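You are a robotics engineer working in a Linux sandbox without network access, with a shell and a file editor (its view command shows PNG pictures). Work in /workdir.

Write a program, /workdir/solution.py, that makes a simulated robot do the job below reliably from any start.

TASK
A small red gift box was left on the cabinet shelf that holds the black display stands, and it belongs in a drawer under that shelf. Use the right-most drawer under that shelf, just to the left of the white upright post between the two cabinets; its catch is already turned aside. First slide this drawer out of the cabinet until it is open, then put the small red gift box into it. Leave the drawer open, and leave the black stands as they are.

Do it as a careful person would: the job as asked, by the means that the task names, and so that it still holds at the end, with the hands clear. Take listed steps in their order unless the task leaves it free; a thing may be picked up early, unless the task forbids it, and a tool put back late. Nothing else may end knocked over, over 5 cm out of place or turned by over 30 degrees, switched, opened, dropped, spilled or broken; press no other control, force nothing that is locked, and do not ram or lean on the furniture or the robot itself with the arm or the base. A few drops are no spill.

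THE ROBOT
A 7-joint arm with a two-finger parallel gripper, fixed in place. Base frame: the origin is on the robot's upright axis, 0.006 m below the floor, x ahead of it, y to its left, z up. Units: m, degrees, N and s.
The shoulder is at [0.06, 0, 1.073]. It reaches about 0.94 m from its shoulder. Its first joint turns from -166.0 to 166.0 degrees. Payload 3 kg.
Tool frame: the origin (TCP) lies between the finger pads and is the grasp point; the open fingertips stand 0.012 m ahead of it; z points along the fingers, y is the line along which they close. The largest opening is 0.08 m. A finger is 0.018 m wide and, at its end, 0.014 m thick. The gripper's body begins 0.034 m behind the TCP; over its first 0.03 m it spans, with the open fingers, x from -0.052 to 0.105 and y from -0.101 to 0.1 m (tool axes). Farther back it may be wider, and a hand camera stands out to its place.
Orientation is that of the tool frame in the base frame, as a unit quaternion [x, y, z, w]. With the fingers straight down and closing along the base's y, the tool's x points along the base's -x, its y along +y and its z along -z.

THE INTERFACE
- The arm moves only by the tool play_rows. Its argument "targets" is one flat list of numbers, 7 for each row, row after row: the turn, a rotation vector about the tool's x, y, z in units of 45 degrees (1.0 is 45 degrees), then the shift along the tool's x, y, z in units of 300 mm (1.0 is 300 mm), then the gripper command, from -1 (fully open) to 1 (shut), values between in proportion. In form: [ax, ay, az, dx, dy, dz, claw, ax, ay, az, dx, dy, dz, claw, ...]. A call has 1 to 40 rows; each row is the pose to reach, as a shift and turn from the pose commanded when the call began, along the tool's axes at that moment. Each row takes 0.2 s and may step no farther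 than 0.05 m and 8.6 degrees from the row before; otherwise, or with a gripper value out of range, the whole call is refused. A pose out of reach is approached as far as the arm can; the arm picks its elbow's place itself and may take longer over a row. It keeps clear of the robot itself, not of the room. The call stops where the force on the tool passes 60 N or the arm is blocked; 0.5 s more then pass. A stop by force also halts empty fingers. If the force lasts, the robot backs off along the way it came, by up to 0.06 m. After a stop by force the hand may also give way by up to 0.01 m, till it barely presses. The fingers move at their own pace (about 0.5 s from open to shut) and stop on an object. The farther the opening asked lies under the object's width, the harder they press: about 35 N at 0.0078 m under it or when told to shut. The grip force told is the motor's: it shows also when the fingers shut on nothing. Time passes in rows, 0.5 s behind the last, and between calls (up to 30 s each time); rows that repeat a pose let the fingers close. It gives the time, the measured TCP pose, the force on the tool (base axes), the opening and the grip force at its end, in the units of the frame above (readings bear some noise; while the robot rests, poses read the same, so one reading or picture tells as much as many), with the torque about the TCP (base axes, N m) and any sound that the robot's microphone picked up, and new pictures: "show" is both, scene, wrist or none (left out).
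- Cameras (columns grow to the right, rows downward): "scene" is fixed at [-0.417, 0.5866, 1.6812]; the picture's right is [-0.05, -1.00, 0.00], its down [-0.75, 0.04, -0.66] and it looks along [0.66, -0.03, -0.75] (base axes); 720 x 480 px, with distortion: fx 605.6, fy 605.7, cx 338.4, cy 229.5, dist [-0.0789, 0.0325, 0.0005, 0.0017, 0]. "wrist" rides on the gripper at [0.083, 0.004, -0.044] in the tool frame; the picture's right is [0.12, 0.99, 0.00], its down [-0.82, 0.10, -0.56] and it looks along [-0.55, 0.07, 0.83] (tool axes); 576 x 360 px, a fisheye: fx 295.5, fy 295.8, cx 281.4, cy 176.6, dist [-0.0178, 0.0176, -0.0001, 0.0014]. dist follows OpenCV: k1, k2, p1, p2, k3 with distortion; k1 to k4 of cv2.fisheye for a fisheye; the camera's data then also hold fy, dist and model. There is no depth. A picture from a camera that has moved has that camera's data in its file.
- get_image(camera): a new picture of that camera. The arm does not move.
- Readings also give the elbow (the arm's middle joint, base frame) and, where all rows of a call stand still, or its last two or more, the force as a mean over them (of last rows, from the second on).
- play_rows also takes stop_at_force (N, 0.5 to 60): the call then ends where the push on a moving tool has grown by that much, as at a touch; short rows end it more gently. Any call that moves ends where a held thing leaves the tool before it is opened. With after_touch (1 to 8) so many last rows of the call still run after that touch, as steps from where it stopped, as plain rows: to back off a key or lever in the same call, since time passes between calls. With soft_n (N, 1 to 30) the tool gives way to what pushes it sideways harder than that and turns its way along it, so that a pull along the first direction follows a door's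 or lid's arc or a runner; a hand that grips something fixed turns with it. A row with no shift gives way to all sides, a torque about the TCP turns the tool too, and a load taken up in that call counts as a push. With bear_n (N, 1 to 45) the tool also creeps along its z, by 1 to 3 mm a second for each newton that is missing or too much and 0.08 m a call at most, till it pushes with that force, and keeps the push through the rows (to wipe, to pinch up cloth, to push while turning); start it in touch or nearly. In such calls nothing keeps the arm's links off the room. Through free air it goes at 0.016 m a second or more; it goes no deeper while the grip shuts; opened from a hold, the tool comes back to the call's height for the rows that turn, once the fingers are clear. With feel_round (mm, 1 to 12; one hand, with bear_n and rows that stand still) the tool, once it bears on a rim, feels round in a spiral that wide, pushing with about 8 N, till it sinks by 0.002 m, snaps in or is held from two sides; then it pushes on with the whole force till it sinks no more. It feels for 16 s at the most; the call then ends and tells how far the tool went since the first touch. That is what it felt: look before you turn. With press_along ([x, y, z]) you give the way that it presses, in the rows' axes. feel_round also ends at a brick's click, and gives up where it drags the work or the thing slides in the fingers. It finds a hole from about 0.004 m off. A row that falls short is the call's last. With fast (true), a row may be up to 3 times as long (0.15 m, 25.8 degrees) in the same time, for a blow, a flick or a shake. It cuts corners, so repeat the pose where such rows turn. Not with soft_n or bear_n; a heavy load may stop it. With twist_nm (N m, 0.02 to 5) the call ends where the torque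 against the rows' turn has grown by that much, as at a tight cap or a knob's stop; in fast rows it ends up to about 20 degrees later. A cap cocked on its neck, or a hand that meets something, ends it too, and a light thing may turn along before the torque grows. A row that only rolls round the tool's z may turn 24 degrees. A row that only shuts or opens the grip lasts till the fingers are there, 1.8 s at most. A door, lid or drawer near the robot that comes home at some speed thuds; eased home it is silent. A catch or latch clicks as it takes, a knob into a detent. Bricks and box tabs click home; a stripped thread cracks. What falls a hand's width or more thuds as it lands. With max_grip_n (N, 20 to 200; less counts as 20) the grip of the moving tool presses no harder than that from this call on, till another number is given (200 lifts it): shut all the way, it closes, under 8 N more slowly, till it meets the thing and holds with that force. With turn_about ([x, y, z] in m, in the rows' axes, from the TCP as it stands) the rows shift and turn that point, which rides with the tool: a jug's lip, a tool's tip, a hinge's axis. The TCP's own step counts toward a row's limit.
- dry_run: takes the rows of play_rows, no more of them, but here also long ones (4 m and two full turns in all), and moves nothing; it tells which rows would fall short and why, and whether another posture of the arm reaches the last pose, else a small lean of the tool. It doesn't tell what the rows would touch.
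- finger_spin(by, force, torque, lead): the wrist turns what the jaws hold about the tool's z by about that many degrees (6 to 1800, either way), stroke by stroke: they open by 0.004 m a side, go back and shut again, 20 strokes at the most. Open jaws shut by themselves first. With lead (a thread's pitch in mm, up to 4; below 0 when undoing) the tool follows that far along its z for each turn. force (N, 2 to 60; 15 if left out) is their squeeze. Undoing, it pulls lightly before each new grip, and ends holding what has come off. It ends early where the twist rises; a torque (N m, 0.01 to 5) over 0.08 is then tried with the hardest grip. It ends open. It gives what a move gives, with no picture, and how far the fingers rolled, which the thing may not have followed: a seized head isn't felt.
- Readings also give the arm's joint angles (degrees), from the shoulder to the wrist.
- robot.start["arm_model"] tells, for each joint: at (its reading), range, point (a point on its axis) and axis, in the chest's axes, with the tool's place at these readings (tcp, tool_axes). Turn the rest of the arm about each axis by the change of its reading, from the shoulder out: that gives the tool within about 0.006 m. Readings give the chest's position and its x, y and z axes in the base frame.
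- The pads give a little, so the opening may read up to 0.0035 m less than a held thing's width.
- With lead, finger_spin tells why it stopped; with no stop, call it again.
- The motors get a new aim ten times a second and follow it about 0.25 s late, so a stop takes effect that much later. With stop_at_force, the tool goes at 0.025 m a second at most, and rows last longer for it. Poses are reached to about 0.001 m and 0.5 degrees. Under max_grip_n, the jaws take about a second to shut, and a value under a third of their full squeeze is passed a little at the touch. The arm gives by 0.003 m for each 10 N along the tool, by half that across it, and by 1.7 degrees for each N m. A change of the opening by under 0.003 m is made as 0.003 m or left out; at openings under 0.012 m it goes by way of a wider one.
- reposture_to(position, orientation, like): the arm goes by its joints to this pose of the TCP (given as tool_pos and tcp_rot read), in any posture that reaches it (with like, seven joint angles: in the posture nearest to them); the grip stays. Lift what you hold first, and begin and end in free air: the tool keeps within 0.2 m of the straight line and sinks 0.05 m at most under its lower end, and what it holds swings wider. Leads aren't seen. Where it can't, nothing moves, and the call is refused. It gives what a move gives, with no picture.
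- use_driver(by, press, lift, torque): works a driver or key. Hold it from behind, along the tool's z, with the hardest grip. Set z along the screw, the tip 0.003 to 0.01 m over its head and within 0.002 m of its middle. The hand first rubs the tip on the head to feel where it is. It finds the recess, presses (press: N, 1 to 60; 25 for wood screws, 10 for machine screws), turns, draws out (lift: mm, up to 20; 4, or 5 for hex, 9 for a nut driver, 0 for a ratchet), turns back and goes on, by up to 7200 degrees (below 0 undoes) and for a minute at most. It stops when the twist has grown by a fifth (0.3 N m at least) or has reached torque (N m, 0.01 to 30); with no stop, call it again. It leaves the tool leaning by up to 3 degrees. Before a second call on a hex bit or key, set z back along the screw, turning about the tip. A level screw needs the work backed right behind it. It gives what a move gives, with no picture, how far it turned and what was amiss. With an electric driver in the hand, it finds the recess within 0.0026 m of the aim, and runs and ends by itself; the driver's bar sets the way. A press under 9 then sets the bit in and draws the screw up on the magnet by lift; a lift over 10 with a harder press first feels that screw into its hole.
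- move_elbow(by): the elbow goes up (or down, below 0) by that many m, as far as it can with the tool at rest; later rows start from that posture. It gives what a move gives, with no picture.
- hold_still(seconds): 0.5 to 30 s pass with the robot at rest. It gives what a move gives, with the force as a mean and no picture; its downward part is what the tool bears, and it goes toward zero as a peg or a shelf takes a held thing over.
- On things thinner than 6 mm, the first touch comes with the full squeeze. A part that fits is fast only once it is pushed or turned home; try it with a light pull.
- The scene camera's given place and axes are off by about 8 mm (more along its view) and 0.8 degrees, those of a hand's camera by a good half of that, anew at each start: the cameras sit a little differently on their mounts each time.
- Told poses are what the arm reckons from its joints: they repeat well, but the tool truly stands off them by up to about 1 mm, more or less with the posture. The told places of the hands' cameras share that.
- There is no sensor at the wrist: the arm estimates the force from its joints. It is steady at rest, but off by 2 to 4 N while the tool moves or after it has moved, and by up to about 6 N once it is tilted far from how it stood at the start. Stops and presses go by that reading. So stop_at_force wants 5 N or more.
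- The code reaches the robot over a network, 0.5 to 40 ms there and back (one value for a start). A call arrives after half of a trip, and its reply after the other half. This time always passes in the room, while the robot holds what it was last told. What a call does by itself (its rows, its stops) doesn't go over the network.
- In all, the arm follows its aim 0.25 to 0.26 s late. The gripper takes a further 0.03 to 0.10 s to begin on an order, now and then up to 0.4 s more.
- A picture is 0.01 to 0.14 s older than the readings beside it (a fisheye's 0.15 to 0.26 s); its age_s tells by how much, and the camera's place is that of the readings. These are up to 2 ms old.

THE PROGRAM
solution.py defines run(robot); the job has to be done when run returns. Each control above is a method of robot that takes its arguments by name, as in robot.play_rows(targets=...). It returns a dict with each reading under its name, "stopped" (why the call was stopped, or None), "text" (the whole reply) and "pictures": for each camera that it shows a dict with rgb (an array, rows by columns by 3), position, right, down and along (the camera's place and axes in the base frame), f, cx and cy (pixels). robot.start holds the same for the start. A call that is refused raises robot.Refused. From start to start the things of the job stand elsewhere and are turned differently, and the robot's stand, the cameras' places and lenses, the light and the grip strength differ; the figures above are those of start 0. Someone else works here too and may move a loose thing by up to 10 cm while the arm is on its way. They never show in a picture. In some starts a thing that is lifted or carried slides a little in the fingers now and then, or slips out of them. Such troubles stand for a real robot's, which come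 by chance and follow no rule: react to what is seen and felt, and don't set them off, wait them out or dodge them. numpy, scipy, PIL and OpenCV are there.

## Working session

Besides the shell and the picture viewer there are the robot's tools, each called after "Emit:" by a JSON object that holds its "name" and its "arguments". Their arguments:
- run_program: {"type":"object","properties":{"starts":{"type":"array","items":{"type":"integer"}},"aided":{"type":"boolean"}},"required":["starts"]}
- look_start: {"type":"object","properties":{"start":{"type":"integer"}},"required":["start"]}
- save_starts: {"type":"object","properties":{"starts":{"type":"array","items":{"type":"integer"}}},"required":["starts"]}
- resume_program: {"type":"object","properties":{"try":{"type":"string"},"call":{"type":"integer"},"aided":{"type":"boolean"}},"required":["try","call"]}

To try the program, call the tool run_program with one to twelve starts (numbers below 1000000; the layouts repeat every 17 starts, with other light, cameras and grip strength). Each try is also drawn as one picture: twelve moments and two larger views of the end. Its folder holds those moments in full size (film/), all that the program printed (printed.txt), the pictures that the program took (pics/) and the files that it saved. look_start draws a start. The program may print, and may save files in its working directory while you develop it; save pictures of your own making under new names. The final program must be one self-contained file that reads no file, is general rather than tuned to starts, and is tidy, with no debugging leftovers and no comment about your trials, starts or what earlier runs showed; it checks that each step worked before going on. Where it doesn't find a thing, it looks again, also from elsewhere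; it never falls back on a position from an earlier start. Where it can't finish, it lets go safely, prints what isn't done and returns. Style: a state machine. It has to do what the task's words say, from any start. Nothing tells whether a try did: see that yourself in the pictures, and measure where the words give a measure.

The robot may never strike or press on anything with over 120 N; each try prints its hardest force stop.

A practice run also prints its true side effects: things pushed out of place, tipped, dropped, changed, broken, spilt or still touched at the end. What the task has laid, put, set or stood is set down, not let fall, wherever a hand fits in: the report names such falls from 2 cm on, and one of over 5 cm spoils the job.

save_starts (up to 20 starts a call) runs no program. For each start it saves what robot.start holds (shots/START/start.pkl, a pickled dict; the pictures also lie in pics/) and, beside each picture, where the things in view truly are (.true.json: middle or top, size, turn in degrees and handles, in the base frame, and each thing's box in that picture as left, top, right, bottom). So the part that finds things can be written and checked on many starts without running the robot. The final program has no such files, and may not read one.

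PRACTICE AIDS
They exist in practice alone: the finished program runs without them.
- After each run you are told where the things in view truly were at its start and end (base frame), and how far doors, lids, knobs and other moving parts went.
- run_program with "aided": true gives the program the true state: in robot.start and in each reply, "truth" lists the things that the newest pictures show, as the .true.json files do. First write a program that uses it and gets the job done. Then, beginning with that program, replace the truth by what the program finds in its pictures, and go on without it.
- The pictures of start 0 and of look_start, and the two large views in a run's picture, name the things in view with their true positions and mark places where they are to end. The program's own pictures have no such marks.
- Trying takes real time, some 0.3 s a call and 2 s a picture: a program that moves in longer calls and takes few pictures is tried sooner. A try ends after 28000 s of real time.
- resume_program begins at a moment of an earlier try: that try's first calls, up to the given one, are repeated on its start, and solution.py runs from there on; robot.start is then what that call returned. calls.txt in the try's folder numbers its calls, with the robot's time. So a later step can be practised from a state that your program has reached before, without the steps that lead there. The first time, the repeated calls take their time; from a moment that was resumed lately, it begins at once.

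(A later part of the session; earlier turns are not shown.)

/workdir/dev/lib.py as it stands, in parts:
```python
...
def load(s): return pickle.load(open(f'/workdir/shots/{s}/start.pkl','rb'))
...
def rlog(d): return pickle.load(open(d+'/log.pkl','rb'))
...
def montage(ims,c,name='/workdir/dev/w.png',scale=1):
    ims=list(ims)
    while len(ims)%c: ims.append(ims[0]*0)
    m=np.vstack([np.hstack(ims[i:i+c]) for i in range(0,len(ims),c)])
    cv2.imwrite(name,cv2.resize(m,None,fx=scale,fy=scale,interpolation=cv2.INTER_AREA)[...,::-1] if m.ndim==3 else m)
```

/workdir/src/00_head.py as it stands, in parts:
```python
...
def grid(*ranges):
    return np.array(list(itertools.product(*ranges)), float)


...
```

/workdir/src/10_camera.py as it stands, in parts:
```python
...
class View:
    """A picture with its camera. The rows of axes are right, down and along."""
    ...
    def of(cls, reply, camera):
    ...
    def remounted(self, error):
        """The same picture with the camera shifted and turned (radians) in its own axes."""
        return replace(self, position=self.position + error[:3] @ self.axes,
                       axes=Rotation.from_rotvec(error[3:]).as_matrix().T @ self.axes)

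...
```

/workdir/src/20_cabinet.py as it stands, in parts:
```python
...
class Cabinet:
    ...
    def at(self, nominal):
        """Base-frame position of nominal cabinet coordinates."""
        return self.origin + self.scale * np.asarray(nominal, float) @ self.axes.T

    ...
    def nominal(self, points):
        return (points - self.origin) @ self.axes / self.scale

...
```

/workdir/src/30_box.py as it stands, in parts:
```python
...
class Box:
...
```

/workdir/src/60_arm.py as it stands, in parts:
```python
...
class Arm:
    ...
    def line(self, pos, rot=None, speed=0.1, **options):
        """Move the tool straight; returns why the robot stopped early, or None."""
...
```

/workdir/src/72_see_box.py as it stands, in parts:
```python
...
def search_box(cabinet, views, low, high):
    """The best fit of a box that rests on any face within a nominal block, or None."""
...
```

Emit:
{"name": "run_program", "arguments": {"starts": [6,15,13,4]}}

```text
start 6: the program ran to its end; ended at 93 s after 55 calls; force stops 0; side effects: gift box was let fall 3 cm into its place; picture: runs/011_start6/film.png
truly, at the start (base frame, m): short cabinet fourth drawer middle [0.531, -0.618, 0.917], slid to 0.0 (shut 0.0, open 0.261); gift box middle [0.522, -0.513, 1.107], turned 165.0 degrees
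truly, at the end (base frame, m): short cabinet fourth drawer middle [0.331, -0.455, 0.917], slid to 0.2578 (shut 0.0, open 0.261); gift box middle [0.501, -0.497, 1.11], turned 167.0 degrees; short cabinet fourth drawer top [0.351, -0.472, 0.881], turned -129.0 degrees; short cabinet fourth drawer catch middle [0.398, -0.565, 1.034], turned to 90.0 degrees (shut 0.0, open 90.0); paper tube middle [0.609, -0.391, 1.172], turned 27.0 degrees; leather purse middle [0.418, -0.453, 0.924], turned -127.0 degrees; leather purse middle [0.332, -0.384, 0.89], turned -129.0 degrees; leather purse middle [0.416, -0.45, 0.907], turned -127.0 degrees; leather purse middle [0.416, -0.453, 0.89], turned -128.0 degrees; plate easel middle [0.547, -0.627, 1.441], turned -139.0 degrees; display stand middle [0.553, -0.622, 1.098], turned -130.0 degrees; short cabinet third drawer catch middle [0.62, -0.293, 0.991], turned to -0.0 degrees (shut 0.0, open 90.0); display stand middle [0.675, -0.477, 1.098], turned -130.0 degrees; brass wall plate middle [0.544, -0.623, 1.491], turned -139.0 degrees; bag of wadding middle [0.325, -0.793, 1.09]
truly, parts that move: short cabinet fourth drawer slides from 0 (shut) to 261 (open) mm: 0 at the start, 0 to 260.7 on the way, 257.8 at the end; short cabinet fourth drawer catch turns from 0 (shut) to 90 (open) degrees: 90 at the start, 90 to 90 on the way, 90 at the end; short cabinet third drawer catch turns from 0 (shut) to 90 (open) degrees: -0 at the start, -0 to -0 on the way, -0 at the end; short cabinet third drawer slides from 0 (shut) to 261 (open) mm: 0 at the start, 0 to 0 on the way, 0 at the end; long cabinet first drawer catch turns from 0 (shut) to 90 (open) degrees: -0 at the start, -0 to -0 on the way, -0 at the end; long cabinet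 first drawer slides from 0 (shut) to 261 (open) mm: 0 at the start, 0 to 0 on the way, 0 at the end
CARRY: a move was stopped: stopped in row 6: the held thing left the tool; the commanded pose is now the measured one
Done: the drawer is 99% open and the box is in it.

start 15: the program ran to its end; ended at 96 s after 56 calls; force stops 0; side effects: none; picture: runs/011_start15/film.png
truly, at the start (base frame, m): short cabinet fourth drawer middle [0.477, 0.641, 0.921], slid to 0.0 (shut 0.0, open 0.261); gift box middle [0.365, 0.642, 1.111], turned 26.0 degrees; plate easel middle [0.489, 0.655, 1.446], turned -59.0 degrees; brass wall plate middle [0.484, 0.652, 1.496], turned -59.0 degrees; short cabinet fourth drawer catch middle [0.403, 0.519, 1.038], turned to 90.0 degrees (shut 0.0, open 90.0); bag of wadding middle [0.614, 0.407, 1.094]; display stand middle [0.478, 0.608, 1.101], turned -50.0 degrees; picture frame middle [0.773, 0.416, 1.378], turned -48.0 degrees; picture frame middle [0.774, 0.419, 1.39], turned -49.0 degrees; picture frame middle [0.772, 0.417, 1.413], turned -48.0 degrees; picture frame middle [0.775, 0.416, 1.435], turned -49.0 degrees; picture frame middle [0.777, 0.417, 1.424], turned -49.0 degrees
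truly, at the end (base frame, m): short cabinet fourth drawer middle [0.281, 0.47, 0.921], slid to 0.2598 (shut 0.0, open 0.261); gift box middle [0.36, 0.648, 1.111], turned 25.0 degrees; short cabinet fourth drawer top [0.301, 0.487, 0.885], turned -49.0 degrees; short cabinet fourth drawer catch middle [0.403, 0.519, 1.038], turned to 90.0 degrees (shut 0.0, open 90.0); leather purse middle [0.294, 0.556, 0.928], turned -47.0 degrees; leather purse middle [0.211, 0.484, 0.893], turned -49.0 degrees; display stand middle [0.478, 0.608, 1.101], turned -50.0 degrees; leather purse middle [0.291, 0.555, 0.911], turned -47.0 degrees; display stand middle [0.353, 0.756, 1.101], turned -50.0 degrees; leather purse middle [0.293, 0.554, 0.893], turned -48.0 degrees; plate easel middle [0.489, 0.655, 1.446], turned -59.0 degrees; short cabinet third drawer catch middle [0.172, 0.784, 0.995], turned to -0.0 degrees (shut 0.0, open 90.0); brass wall plate middle [0.484, 0.652, 1.496], turned -59.0 degrees; display stand middle [0.552, 0.675, 1.101], turned -47.0 degrees
truly, parts that move: short cabinet fourth drawer slides from 0 (shut) to 261 (open) mm: 0 at the start, 0 to 260.9 on the way, 259.8 at the end; short cabinet fourth drawer catch turns from 0 (shut) to 90 (open) degrees: 90 at the start, 90 to 90 on the way, 90 at the end; short cabinet third drawer catch turns from 0 (shut) to 90 (open) degrees: -0 at the start, -0 to -0 on the way, -0 at the end; short cabinet third drawer slides from 0 (shut) to 261 (open) mm: 0 at the start, 0 to 0 on the way, 0 at the end; long cabinet first drawer catch turns from 0 (shut) to 90 (open) degrees: -0 at the start, -0 to -0 on the way, -0 at the end; long cabinet first drawer slides from 0 (shut) to 261 (open) mm: 0 at the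 start, 0 to 0 on the way, 0 at the end; short cabinet second glass door slides from 0 (shut) to 522 (open) mm: 446 at the start, 446 to 446 on the way, 446 at the end
CARRY: the box has left the fingers
Done: the drawer is 99% open and the box is in it.

start 13: the program ran to its end; ended at 109 s after 66 calls; force stops 0; side effects: none; picture: runs/011_start13/film.png
truly, at the start (base frame, m): short cabinet fourth drawer middle [0.214, 0.832, 0.836], slid to 0.0 (shut 0.0, open 0.234); gift box middle [0.133, 0.798, 1.008], turned 103.0 degrees
truly, at the end (base frame, m): short cabinet fourth drawer middle [0.064, 0.652, 0.836], slid to 0.2338 (shut 0.0, open 0.234); gift box middle [0.13, 0.644, 0.85], turned 91.0 degrees; short cabinet fourth drawer top [0.079, 0.67, 0.804], turned -40.0 degrees; short cabinet fourth drawer catch middle [0.165, 0.713, 0.941], turned to 90.0 degrees (shut 0.0, open 90.0); leather purse middle [0.063, 0.73, 0.842], turned -38.0 degrees; leather purse middle [0.0, 0.654, 0.811], turned -40.0 degrees; leather purse middle [0.06, 0.729, 0.827], turned -38.0 degrees; leather purse middle [0.063, 0.728, 0.811], turned -39.0 degrees; display stand middle [0.205, 0.836, 0.999], turned -44.0 degrees; display stand middle [0.074, 0.948, 0.999], turned -43.0 degrees; short cabinet third drawer catch middle [-0.077, 0.915, 0.902], turned to -0.0 degrees (shut 0.0, open 90.0); bag of wadding middle [0.369, 0.645, 0.991]; display stand middle [0.257, 0.906, 0.999], turned -39.0 degrees; display stand middle [0.137, 1.011, 0.999], turned -37.0 degrees; long cabinet first drawer catch middle [0.381, 0.533, 0.902], turned to -0.0 degrees (shut 0.0, open 90.0)
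truly, parts that move: short cabinet fourth drawer slides from 0 (shut) to 234 (open) mm: 0 at the start, 0 to 234.2 on the way, 233.8 at the end; short cabinet fourth drawer catch turns from 0 (shut) to 90 (open) degrees: 90 at the start, 90 to 90 on the way, 90 at the end; short cabinet third drawer catch turns from 0 (shut) to 90 (open) degrees: -0 at the start, -0 to -0 on the way, -0 at the end; short cabinet third drawer slides from 0 (shut) to 234 (open) mm: 0 at the start, 0 to 0 on the way, 0 at the end; long cabinet first drawer catch turns from 0 (shut) to 90 (open) degrees: -0 at the start, -0 to -0 on the way, -0 at the end; long cabinet first drawer slides from 0 (shut) to 234 (open) mm: 0 at the start, 0 to 0 on the way, 0 at the end
Done: the drawer is 100% open and the box is in it.

start 4: the program ran to its end; ended at 137 s after 83 calls; force stops 0; side effects: none; picture: runs/011_start4/film.png
truly, at the start (base frame, m): short cabinet fourth drawer middle [0.635, 0.499, 0.881], slid to 0.0 (shut 0.0, open 0.25); gift box middle [0.46, 0.567, 1.063], turned 47.0 degrees; short cabinet third drawer catch middle [0.339, 0.627, 0.951], turned to -0.0 degrees (shut 0.0, open 90.0); display stand middle [0.44, 0.68, 1.053], turned -43.0 degrees; display stand middle [0.311, 0.803, 1.053], turned -30.0 degrees; short cabinet second glass door middle [0.16, 0.878, 1.303], slid to 0.4467 (shut 0.0, open 0.5); display stand middle [0.57, 0.534, 1.053], turned -49.0 degrees; display stand middle [0.515, 0.744, 1.053], turned -49.0 degrees; short cabinet second drawer catch middle [0.139, 0.844, 0.951], turned to -0.0 degrees (shut 0.0, open 90.0); short cabinet fourth drawer catch middle [0.567, 0.38, 0.993], turned to 90.0 degrees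 (shut 0.0, open 90.0); display stand middle [0.395, 0.873, 1.053], turned -33.0 degrees; plate easel middle [0.646, 0.513, 1.383], turned -57.0 degrees
truly, at the end (base frame, m): short cabinet fourth drawer middle [0.451, 0.329, 0.881], slid to 0.25 (shut 0.0, open 0.25); gift box middle [0.507, 0.297, 0.896], turned -14.0 degrees; short cabinet fourth drawer top [0.47, 0.346, 0.846], turned -47.0 degrees; short cabinet fourth drawer catch middle [0.567, 0.38, 0.993], turned to 90.0 degrees (shut 0.0, open 90.0); leather purse middle [0.461, 0.412, 0.887], turned -45.0 degrees; leather purse middle [0.384, 0.34, 0.854], turned -47.0 degrees; display stand middle [0.57, 0.534, 1.053], turned -49.0 degrees; leather purse middle [0.458, 0.41, 0.871], turned -46.0 degrees; leather purse middle [0.461, 0.409, 0.854], turned -46.0 degrees; plate easel middle [0.646, 0.513, 1.383], turned -57.0 degrees; short cabinet third drawer catch middle [0.339, 0.627, 0.951], turned to -0.0 degrees (shut 0.0, open 90.0); display stand middle [0.44, 0.68, 1.053], turned -43.0 degrees; brass wall plate middle [0.642, 0.51, 1.431], turned -57.0 degrees; bag of wadding middle [0.773, 0.279, 1.046]; display stand middle [0.642, 0.604, 1.053], turned -52.0 degrees
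truly, parts that move: short cabinet fourth drawer slides from 0 (shut) to 250 (open) mm: 0 at the start, 0 to 250 on the way, 250 at the end; short cabinet third drawer catch turns from 0 (shut) to 90 (open) degrees: -0 at the start, -0 to -0 on the way, -0 at the end; short cabinet second glass door slides from 0 (shut) to 500 (open) mm: 446.7 at the start, 446.7 to 446.7 on the way, 446.7 at the end; short cabinet second drawer catch turns from 0 (shut) to 90 (open) degrees: -0 at the start, -0 to -0 on the way, -0 at the end; short cabinet fourth drawer catch turns from 0 (shut) to 90 (open) degrees: 90 at the start, 90 to 90 on the way, 90 at the end; short cabinet third drawer slides from 0 (shut) to 250 (open) mm: 0 at the start, 0 to 0 on the way, 0 at the end; long cabinet first drawer catch turns from 0 (shut) to 90 (open) degrees: -0 at the start, -0 to -0 on the way, -0 at the end; long cabinet first drawer slides from 0 (shut) to 250 (open) mm: 0 at the start, 0 to 0 on the way, 0 at the end
Done: the drawer is 100% open and the box is in it.
```

```bash
cd /workdir && for s in 6 15; do grep -A16 'GRIP_BOX' runs/011_start$s/trace.txt | cut -c1-220; echo; done; python3 - <<'E'
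import sys; sys.path.insert(0,'dev')
from lib import *
ims=[]
for s in (6,15):
    fs=sorted(glob.glob(f'/workdir/runs/011_start{s}/pics/*wrist.png'))[-6:]
    ims+=[cv2.imread(f)[...,::-1] for f in fs]
montage(ims,3,scale=0.75)
E
```

```text
# GRIP_BOX cpu 8.7
39 69.4 repo 5.3  [0.48, -0.502, 1.2145] [-37, 3, -18, 103, 26, 52, -53] [1.9, -0.4, 1.1] 0.0798 0.1  
40 70.1 play 1 {'show': 'wrist'} [0.48, -0.5016, 1.2146] [-36, 3, -18, 103, 26, 52, -52] [2.0, -0.6, 1.2] 0.0798 0.1  
41 72.6 play 9 {'stop_at_force': 10} [0.5002, -0.5064, 1.1805] [-36, 6, -17, 103, 28, 48, -54] [1.8, -0.9, 0.7] 0.0798 0.0  
42 73.3 play 1 {'show': 'wrist'} [0.5001, -0.5064, 1.1804] [-36, 6, -17, 103, 29, 49, -54] [2.3, -0.6, 1.0] 0.0798 0.0  
43 75.7 play 9 {'stop_at_force': 10} [0.5207, -0.5128, 1.1462] [-31, 11, -22, 102, 32, 45, -56] [-1.0, -1.3, 2.2] 0.0798 0.1  
44 76.4 play 1 {'show': 'wrist'} [0.5207, -0.5127, 1.1462] [-31, 11, -22, 102, 32, 45, -56] [-0.9, -1.4, 2.1] 0.0798 0.1  
45 78.8 play 3 {'max_grip_n': 25} [0.5207, -0.5127, 1.1462] [-31, 11, -22, 102, 32, 45, -56] [-0.8, -1.3, 2.2] 0.0517 21.6  
# CARRY cpu 16.2
46 80.1 play 4  [0.5203, -0.5124, 1.1819] [-31, 10, -22, 99, 30, 49, -53] [1.8, -1.5, -0.8] 0.0517 20.7  
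47 80.8 play 1 {'show': 'wrist'} [0.5202, -0.5124, 1.1817] [-31, 10, -22, 99, 30, 49, -53] [1.7, -1.2, -0.7] 0.0517 20.9  
48 82.5 play 11  [0.4744, -0.4763, 1.1825] [-30, -1, -22, 112, 26, 46, -53] [2.0, -0.9, 0.3] 0.0326 0.1 stopped in row 6: the held thing left the tool; the commanded pose is now the measured one 
49 83.9 play 3  [0.4743, -0.4761, 1.1823] [-30, -1, -22, 112, 26, 46, -53] [1.5, -1.3, -0.1] 0.0546 0.0  
50 85.8 play 7  [0.4335, -0.4651, 1.2508] [-31, -8, -23, 110, 20, 54, -50] [1.2, 0.5, 0.9] 0.0546 0.1  
51 87.1 play 3  [0.4335, -0.4651, 1.2508] [-31, -8, -23, 110, 20, 54, -50] [1.1, 0.7, 1.0] 0.0796 0.0  
# CHECK_RESULT cpu 16.3
52 89.0 repo 11.6  [0.3041, -0.4699, 1.2181] [-35, 2, -26, 92, -6, 97, -46] [0.5, 0.6, -0.5] 0.0796 0.1  

# GRIP_BOX cpu 9.7
41 74.0 repo 3.1  [0.3323, 0.6289, 1.2201] [69, 13, 2, 85, -18, 66, 51] [2.5, -0.7, -0.9] 0.0796 0.0  
42 75.5 play 1 {'show': 'wrist'} [0.3333, 0.6284, 1.219] [69, 13, 2, 85, -18, 66, 51] [1.9, 0.0, -0.6] 0.0796 0.1  
43 77.9 play 9 {'stop_at_force': 10} [0.3482, 0.6349, 1.1812] [72, 15, -3, 88, -17, 62, 51] [1.9, -0.3, 0.3] 0.0796 0.1  
44 78.6 play 1 {'show': 'wrist'} [0.3478, 0.6351, 1.1814] [72, 15, -3, 88, -17, 62, 51] [1.2, -0.1, 0.0] 0.0796 0.0  
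45 80.8 play 8 {'stop_at_force': 10} [0.3618, 0.6418, 1.1453] [71, 18, -3, 90, -17, 57, 50] [1.7, 0.6, 1.0] 0.0796 0.0  
46 81.5 play 1 {'show': 'wrist'} [0.3619, 0.6417, 1.1453] [71, 18, -3, 90, -17, 57, 50] [1.7, 0.6, 0.7] 0.0796 0.2  
47 82.9 play 3 {'max_grip_n': 25} [0.3619, 0.6417, 1.1453] [71, 18, -3, 90, -17, 57, 50] [1.7, 0.7, 0.8] 0.0519 27.3  
# CARRY cpu 17.7
48 84.0 play 3  [0.3609, 0.6418, 1.1809] [70, 17, -3, 85, -16, 62, 49] [0.0, 0.5, -0.9] 0.0525 0.3  
49 84.5 play 1 {'show': 'wrist'} [0.3608, 0.6419, 1.1808] [70, 17, -3, 85, -16, 62, 49] [0.1, 0.3, -0.2] 0.0 18.9 stopped in row 1: the held thing left the tool; the commanded pose is now the measured one 
50 86.1 play 3  [0.3608, 0.6419, 1.1808] [70, 17, -3, 85, -16, 62, 49] [0.0, 0.2, -0.2] 0.0221 0.0  
51 88.0 play 7  [0.3325, 0.6291, 1.2545] [72, 14, -1, 79, -16, 71, 49] [2.1, 1.1, -2.6] 0.0221 0.0  
52 89.6 play 3  [0.3325, 0.6289, 1.2546] [72, 14, -1, 79, -16, 71, 49] [2.0, 0.4, -2.1] 0.08 0.1  
# CHECK_RESULT cpu 18.0
53 91.8 repo 0.6  [0.2879, 0.4459, 1.2207] [63, -2, 0, 97, 0, 98, -6] [1.8, 1.8, -0.3] 0.08 0.1  
54 92.5 play 1 {'show': 'wrist'} [0.2878, 0.4453, 1.2212] [63, -2, 0, 97, 0, 98, -6] [1.7, 1.5, -0.9] 0.08 0.1  
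```

View /workdir/dev/w.png

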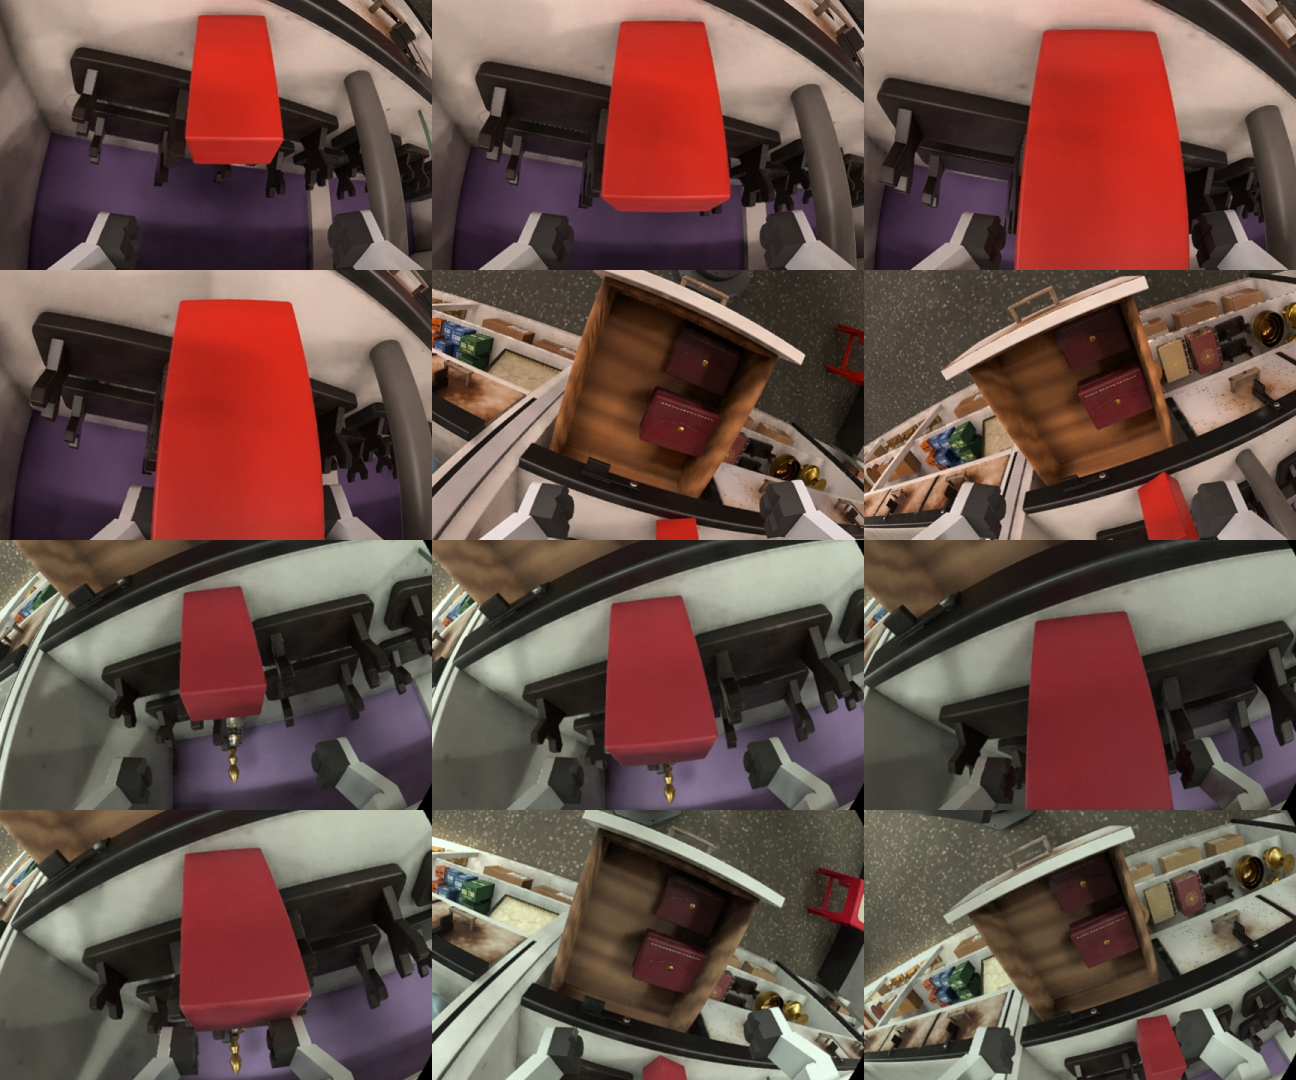

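```bash
cd /workdir/dev && cat > t.py <<'E'
from lib import *
ims=[]
def plot(P,cab,ax,hi):
    im=np.zeros((360,576,3),np.uint8)
    for k in np.arange(-0.3,0.6,0.1):
        cv2.line(im,(int((0.42-k)*1000),0),(int((0.42-k)*1000),360),(50,50,50)); cv2.line(im,(0,int((hi-k)*1000)),(576,int((hi-k)*1000)),(50,50,50))
    for Q,col in zip(P,[(255,255,255),(255,0,0)]):
        n=cab.nominal(Q); u=((0.42-n[:,1])*1000).astype(int); v=((hi-n[:,ax])*1000).astype(int); g=(u>=0)&(u<576)&(v>=0)&(v<360); im[v[g],u[g]]=col
    return cv2.dilate(im,np.ones((2,2)))
for d in sorted(glob.glob('/workdir/runs/'+sys.argv[1])):
    L=rlog(d); c,b,P,T,m,n=pickle.load(open(d+'/room.pkl','rb')); c=Cabinet(**c); b=Box(**b)
    W=[View.of(r,'wrist').remounted(m) for _,_,r in L if 'wrist' in r.get('pictures',{})]
    f=search_box(c,W[-2:],(-.21,-.116,-.052),(.025,.116,.075)); f=f[0] if isinstance(f,list) else f
    print(d[-7:],f.agreement,c.nominal(f.thing.centre),f.thing.size,len(P))
    Q=[P,b.at(grid(*[np.linspace(-.5,.5,8)]*3))]
    ims+=[View.of(L[n-3][2],'wrist').rgb[::-1,::-1],plot(Q,c,2,0.44),plot(Q,c,0,0.33)]
montage(ims,3,scale=0.7)
E
cp t.py t_room.py; python3 t.py '011*'
```

```text
start13 0.9784172661870504 [-0.07  -0.06   0.001] [0.038 0.047 0.093] 8982
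start15 0.6809815950920245 [-0.025  0.055 -0.029] [0.111 0.042 0.053] 18947
_start4 0.9337748344370861 [-0.089 -0.062  0.001] [0.041 0.051 0.1  ] 7317
_start6 0.5766871165644172 [-0.025  0.054 -0.027] [0.111 0.042 0.053] 19372
```

View /workdir/dev/w.png

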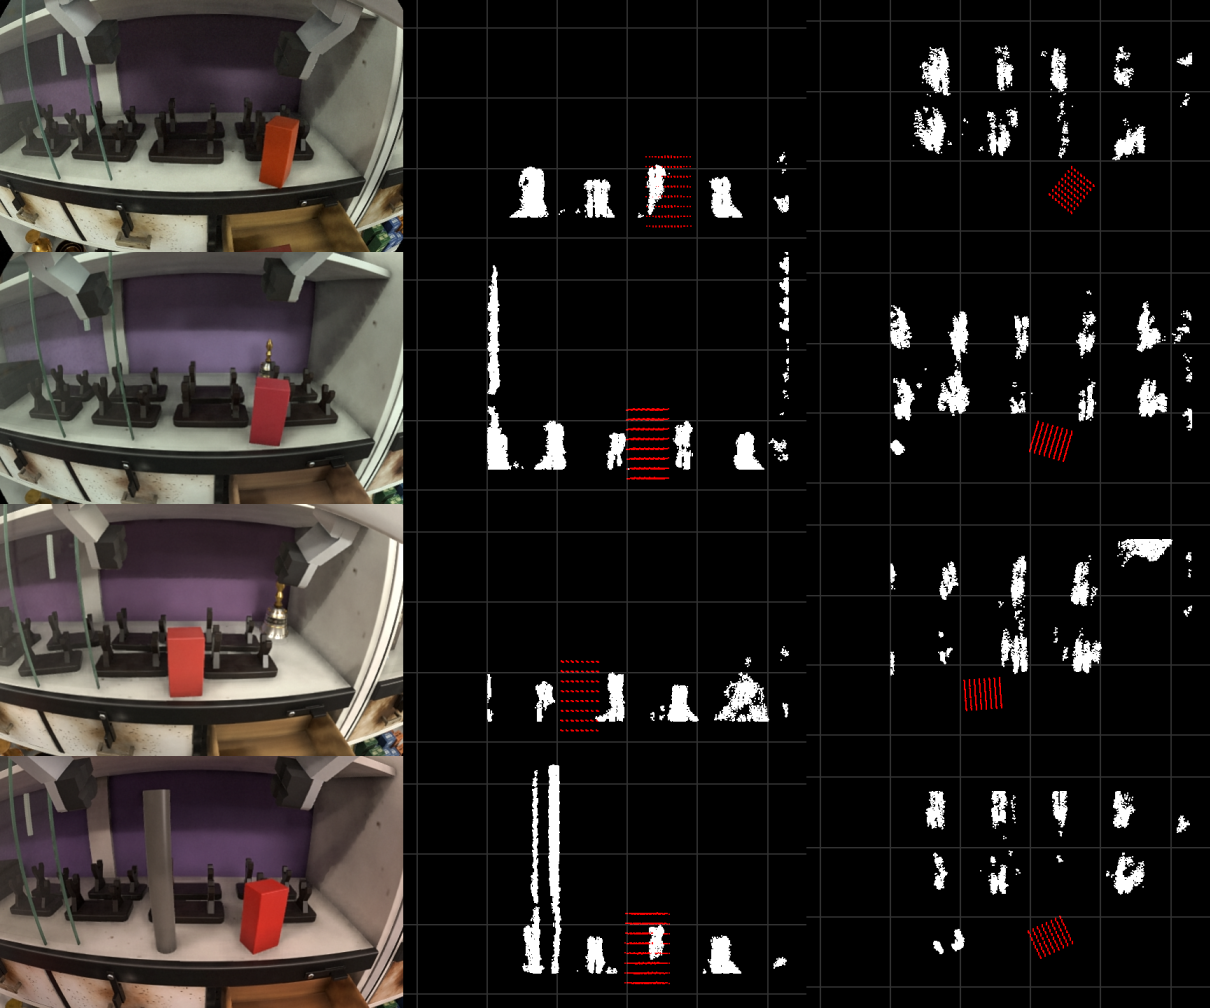

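```bash
cd /workdir && wc -l src/*.py && cat src/80_job.py
```

```text
   59 src/00_head.py
  133 src/10_camera.py
   60 src/20_cabinet.py
   31 src/30_box.py
  108 src/40_kin.py
  285 src/50_plan.py
   79 src/60_arm.py
  150 src/70_see_cabinet.py
   81 src/72_see_box.py
   68 src/74_see_clutter.py
  338 src/80_job.py
 1392 total
# ------------------------------------------------------------------------------ the job

FULLY_OPEN = 0.96 * TRAVEL
OPEN_ENOUGH = 0.8 * TRAVEL


class State(Enum):
    FIND_CABINET = auto()
    MEASURE_CABINET = auto()
    PULL_HANDLE = auto()
    DRAW_BY_FRONT = auto()
    CHECK_DRAWER = auto()
    FIND_BOX = auto()
    GRIP_BOX = auto()
    CARRY = auto()
    PUT_BACK = auto()
    SET_DOWN = auto()
    CHECK_RESULT = auto()
    GIVE_UP = auto()
    DONE = auto()


# Where to go on when a state fails with an empty hand.
AFTER_FAILURE = {
    State.FIND_CABINET: State.FIND_CABINET, State.MEASURE_CABINET: State.FIND_CABINET,
    State.PULL_HANDLE: State.CHECK_DRAWER, State.DRAW_BY_FRONT: State.CHECK_DRAWER,
    State.CHECK_DRAWER: State.CHECK_DRAWER, State.FIND_BOX: State.CHECK_RESULT,
    State.GRIP_BOX: State.FIND_BOX, State.CARRY: State.CHECK_RESULT,
    State.PUT_BACK: State.FIND_BOX, State.SET_DOWN: State.CHECK_RESULT,
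    State.CHECK_RESULT: State.FIND_BOX}
MAX_VISITS = 8


class Job:
    """The state machine. Each state is the method of its name and returns the next state."""

    def __init__(self, robot):
        self.failures = (StepFailed, robot.Refused)
        self.room = Room()
        self.planner = Planner(ArmModel(robot.start), self.room)
        self.arm = Arm(robot, self.planner)
        self.pictures = [View.of(robot.start, camera) for camera in ("scene", "wrist")]
        self.camera_pos = (self.pictures[1].position - self.arm.pos) @ self.arm.rot
        self.camera_axes = self.pictures[1].axes @ self.arm.rot
        self.mount = np.zeros(6)
        self.state, self.visits = State.FIND_CABINET, Counter()
        self.held = self.taken_from = self.way = self.way_out = None

    @property
    def cabinet(self):
        return self.room.cabinet

    def run(self):
        while self.state is not State.DONE:
            self.visits[self.state] += 1
            if self.visits[self.state] > MAX_VISITS:
                self.state = State.GIVE_UP
            try:
                self.state = getattr(self, self.state.name.lower())()
            except self.failures as failure:
                print(f"{self.state.name}: {failure}")
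                self.state = self.recover()

    def recover(self):
        self.way = None
        if self.holds_box():
            return State.CARRY if self.visits[State.CARRY] % 3 else State.PUT_BACK
        try:
            self.let_go()
        except self.failures as failure:
            print(f"Drawing back: {failure}")
        return AFTER_FAILURE[self.state]

    # ---- states

    def find_cabinet(self):
        attempt = self.visits[self.state] - 1
        if attempt:
            if not self.cabinet or attempt > 1:
                self.look_around(attempt)
            self.pictures = [self.arm.picture("scene"), self.arm.picture()]
        fit = search_cabinet(self.pictures)
        if fit.agreement < 0.6 or fit.merit < 70:
            raise StepFailed("the cabinet is not in the pictures")
        self.room.cabinet, self.room.doubt = fit.thing, 0.015
        return State.MEASURE_CABINET

    def measure_cabinet(self):
        if self.look((-0.30, 0.05, 0.32), (0.03, 0.05, 0.08)).newest_agreement < 0.75:
            raise StepFailed("this is not the drawer beside the post")
        self.look_at_front()
        self.room.doubt = 0.0
        self.cabinet.opening = drawer_opening(self.cabinet, self.newest(3))
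        return State.PULL_HANDLE if self.cabinet.opening < FULLY_OPEN else State.CHECK_DRAWER

    def pull_handle(self):
        arm = self.arm
        planned_for = self.cabinet.origin
        _, (handle, rot), (end, _), (clear, _) = self.begin(handle_pulls(self.room))
        self.add_picture()
        handle, end, clear = np.array([handle, end, clear]) + self.cabinet.origin - planned_for
        arm.grip(HANDLE_GAP)
        self.way_out = clear - end
        arm.free_line(handle - 0.025 * rot[:, 2], rot)
        arm.free_line(handle, rot, 0.02, stop_at_force=10)
        arm.grip(0, max_grip_n=200, soft_n=12)
        arm.rest()
        if abs(arm.gap - HANDLE_THICKNESS * self.cabinet.scale) > 0.005:
            raise StepFailed("the fingers did not shut on the handle")
        self.draw_out(np.linalg.norm(end - handle), soft_n=12)
        self.let_go()
        return State.CHECK_DRAWER

    def draw_by_front(self):
        arm = self.arm
        _, (behind, rot), *_ = self.begin(front_pulls(self.room))
        arm.grip(0.02)
        self.way_out = 0.07 * UP
        arm.free_line(behind, rot, 0.025, stop_at_force=10)
        arm.free_line(behind - 0.016 * self.cabinet.axes[:, 0], rot, 0.02)
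        self.draw_out((TRAVEL - self.cabinet.opening) * self.cabinet.scale)
        arm.free_line(arm.pos + 0.009 * self.cabinet.axes[:, 0])
        self.let_go()
        return State.CHECK_DRAWER

    def check_drawer(self):
        views = self.look_at_front() if self.cabinet.opening < 0.08 else self.look_into_drawer()
        opening = self.cabinet.opening = drawer_opening(self.cabinet, views)
        if opening < (FULLY_OPEN if self.visits[self.state] < 4 else OPEN_ENOUGH):
            by_front = opening > 0.1 and self.visits[State.DRAW_BY_FRONT] < self.visits[State.PULL_HANDLE]
            return State.DRAW_BY_FRONT if by_front else State.PULL_HANDLE
        self.room.in_tray = cKDTree(things_in_tray(self.cabinet, views))
        return State.FIND_BOX

    def find_box(self):
        self.room.box, self.room.assume_stands = None, True
        (first, rot), (last, _) = self.aim((-0.21, 0.0, 0.33), (0.07, 0.0, 0.21), (0, 0.2, 0))
        views = []
        for pos in np.linspace(first, last, 6):
            self.arm.free_line(pos, rot)
            views.append(self.picture())
        fit = search_box(self.cabinet, views, (0, -0.14, SHELF_Z), (0.26, 0.45, SHELF_Z + 0.11))
        if not fit:
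            raise StepFailed("no red box is on the shelf")
        self.room.box = fit.thing
        self.room.on_shelf = cKDTree(things_on_shelf(self.cabinet, fit.thing, views))
        return State.GRIP_BOX

    def grip_box(self):
        arm, box = self.arm, self.room.box
        try:
            way = self.begin(pick_and_place(self.room))
        except StepFailed:
            self.room.assume_stands = False
            way = self.begin(pick_and_place(self.room))
        grip, rot = way[1]
        self.way_out = -0.04 * rot[:, 2]
        for short in (APPROACH / 2, 0.0):
            self.check_box_stays()
            arm.free_line(grip - short * rot[:, 2], rot, 0.025, stop_at_force=10)
            self.way_out = -APPROACH * rot[:, 2]
        self.check_box_stays()
        arm.grip(0, max_grip_n=25)
        self.held, self.taken_from, self.room.box = box.seen_from(arm.pos, arm.rot), box, None
        if not self.holds_box():
            raise StepFailed("the fingers did not shut on the box")
        self.way = way[2:]
        return State.CARRY

    def carry(self):
        arm = self.arm
        if not self.way:
            paths = carries(self.room, arm.pos, arm.rot, self.held, 10)
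            self.way = self.planner.choose(*paths, arm.q, seeds=1)[0][1:]
        *corners, (spot, spot_rot) = self.way
        for pos, rot in corners + [(spot + 0.03 * UP, spot_rot)]:
            if np.linalg.norm(pos - arm.pos) < 0.003 and np.allclose(rot, arm.rot, atol=0.03):
                continue
            if pos[2] < arm.pos[2] - 0.01:
                self.way_out = 0.08 * UP
            arm.free_line(pos, rot, 0.06)
            if self.box_has_slid():
                self.way = None
                over_its_place = np.hypot(*(arm.pos - self.taken_from.centre)[:2]) < 0.01
                regrip = over_its_place and self.visits[State.PUT_BACK] < 2
                return State.PUT_BACK if regrip and self.held.distance(np.zeros((1, 3))) > -0.012 else State.CARRY
        return State.SET_DOWN

    def put_back(self):
        rot = self.taken_from.axes @ self.held.axes.T
        pos = self.taken_from.centre - rot @ self.held.centre
        self.arm.free_line(np.r_[pos[:2], max(self.arm.pos[2], pos[2] + 0.01)], rot, 0.05)
        self.way_out = -APPROACH * rot[:, 2]
        self.lower_box(pos, rot)
        return State.FIND_BOX

    def set_down(self):
        self.way_out = 0.1 * UP
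        self.lower_box(*self.way[-1])
        return State.CHECK_RESULT

    def check_result(self):
        views = self.look_into_drawer()
        self.cabinet.opening = drawer_opening(self.cabinet, views)
        if self.cabinet.opening < OPEN_ENOUGH:
            return State.CHECK_DRAWER
        low = np.array([FRONT_BACK_X - self.cabinet.opening, -TRAY_HALF, TRAY_FLOOR])
        high = np.array([FRONT_X, TRAY_HALF, FRONT_TOP])
        fit = search_box(self.cabinet, views, low, high)
        centre = fit and self.cabinet.nominal(fit.thing.centre)
        if not fit or (centre < low).any() or (centre > high).any():
            raise StepFailed("the box is not in the drawer")
        print(f"Done: the drawer is {self.cabinet.opening / TRAVEL:.0%} open and the box is in it.")
        return State.DONE

    def give_up(self):
        try:
            self.put_back() if self.holds_box() else self.let_go()
        except self.failures as failure:
            print(f"Letting go: {failure}")
        if not self.cabinet or self.cabinet.opening < OPEN_ENOUGH:
            print("Not done: the drawer is not open.")
        print("Not done: the gift box has not been seen in the drawer.")
        return State.DONE

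    # ---- looking

    def picture(self):
        return self.arm.picture().remounted(self.mount)

    def newest(self, count):
        return [view.remounted(self.mount) for view in self.pictures[-count:]]

    def add_picture(self):
        """Take a picture, and with it refine the cabinet and the camera's mounting."""
        self.pictures = self.pictures[:8] + self.pictures[8:][-3:] + [self.arm.picture()]
        fit = fit_cabinet(self.cabinet, self.pictures)
        self.room.cabinet, self.mount = fit.thing, fit.mounts["wrist"]
        return fit

    def aim(self, eye, target, sweep=(0, 0, 0)):
        """Bring the camera to a nominal place, or near it when the state is being repeated."""
        if self.visits[self.state] > 1:
            eye = eye + self.planner.random.uniform(-0.03, 0.03, 3)
        at = self.cabinet.at
        return self.begin(view_paths(self.room, at(eye), at(target), at(sweep) - at((0, 0, 0)),
                                     self.camera_pos, self.camera_axes))

    def look(self, eye, target):
        self.aim(eye, target)
        return self.add_picture()

    def look_at_front(self):
        self.look((-0.19, 0.17, 0.17), (0.03, 0.05, 0.06))
        self.look((-0.19, -0.10, 0.15), (0.03, 0.02, 0.06))
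        return self.newest(2)

    def look_into_drawer(self):
        out = self.cabinet.opening
        self.look((0.07 - out, -0.06, 0.33), (0.17 - out, -0.02, 0.02))
        self.look((-out, 0.07, 0.34), (0.16 - out, 0.0, 0.02))
        return self.newest(2)

    def look_around(self, attempt):
        """Hold the hand close to the robot, with the camera looking out in another direction."""
        shoulder = self.planner.model.shoulder
        away = self.arm.pos - shoulder
        bearing = np.degrees(np.arctan2(away[1], away[0])) + 35 * (attempt - 1) * (-1) ** attempt
        pos = shoulder + grid((0.30, 0.34), (0,), (0.15, 0.22)) @ turn("z", bearing).T
        rot = np.tile(tool_axes(bearing, 90), (len(pos), 1, 1, 1))
        self.begin((pos[:, None], rot, np.arange(len(pos), dtype=float)))

    def check_box_stays(self):
        fit = fit_box(self.room.box, [self.picture()], 0.004, 0.03)
        if fit.agreement < 0.5 or np.linalg.norm(fit.thing.centre - self.room.box.centre) > 0.008:
            raise StepFailed("the box is no longer where it was")

    def holds_box(self):
        if self.held is None:
            return False
        width = self.held.size[np.argmax(np.abs(self.held.axes[1]))]
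        return abs(self.arm.gap - width) < 0.006 and self.arm.squeeze > 5

    def box_has_slid(self):
        now = box_in_hand(self.held, self.picture(), self.arm.pos, self.arm.rot)
        if not self.holds_box():
            raise StepFailed("the box has left the fingers")
        slid = np.linalg.norm(now.at(CORNERS) - self.held.at(CORNERS), axis=1).mean() > 0.007
        if slid:
            print("The box has slid in the fingers.")
            self.held = now
        return slid

    # ---- handling

    def begin(self, paths):
        """Choose among candidate paths and travel to the start of the chosen one."""
        way, posture = self.planner.choose(*paths, self.arm.q)
        self.arm.travel(posture)
        return way

    def draw_out(self, distance, **options):
        """Pull the drawer outward, and ease it up to its stop if that is where it is going."""
        arm, cabinet = self.arm, self.cabinet
        start, out = arm.pos, -cabinet.axes[:, 0]
        to_stop = cabinet.opening + distance / cabinet.scale > FULLY_OPEN
        try:
            arm.free_line(start + max(0, distance - 0.01 * to_stop) * out, speed=0.05, **options)
            if to_stop:
                arm.line(arm.pos + 0.018 * out, speed=0.01, stop_at_force=10)
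                arm.line(arm.pos - 0.003 * out, speed=0.02)
        finally:
            cabinet.opening = min(TRAVEL, cabinet.opening + (arm.pos - start) @ out / cabinet.scale)

    def lower_box(self, pos, rot):
        """Lower the box till something bears it, then let go. An early touch is tried twice."""
        arm, touch = self.arm, np.inf
        for _ in range(4):
            arm.line(pos - 0.015 * UP, rot, 0.01, stop_at_force=6)
            if arm.pos[2] < pos[2] + 0.006 or abs(arm.pos[2] - touch) < 0.003:
                break
            touch = arm.pos[2]
            arm.free_line(arm.pos + 0.006 * UP, rot, 0.02)
        self.room.box = self.held.moved(arm.pos, arm.rot)
        self.let_go()

    def let_go(self):
        """Open the fingers a little, draw the hand back, then open them fully."""
        arm, way_out = self.arm, self.way_out
        self.held = self.way_out = None
        if way_out is not None:
            arm.grip(min(OPEN, arm.gap + 0.022))
            arm.line(arm.pos + way_out, speed=0.06)
        arm.grip(OPEN)


def run(robot):
    Job(robot).run()
```

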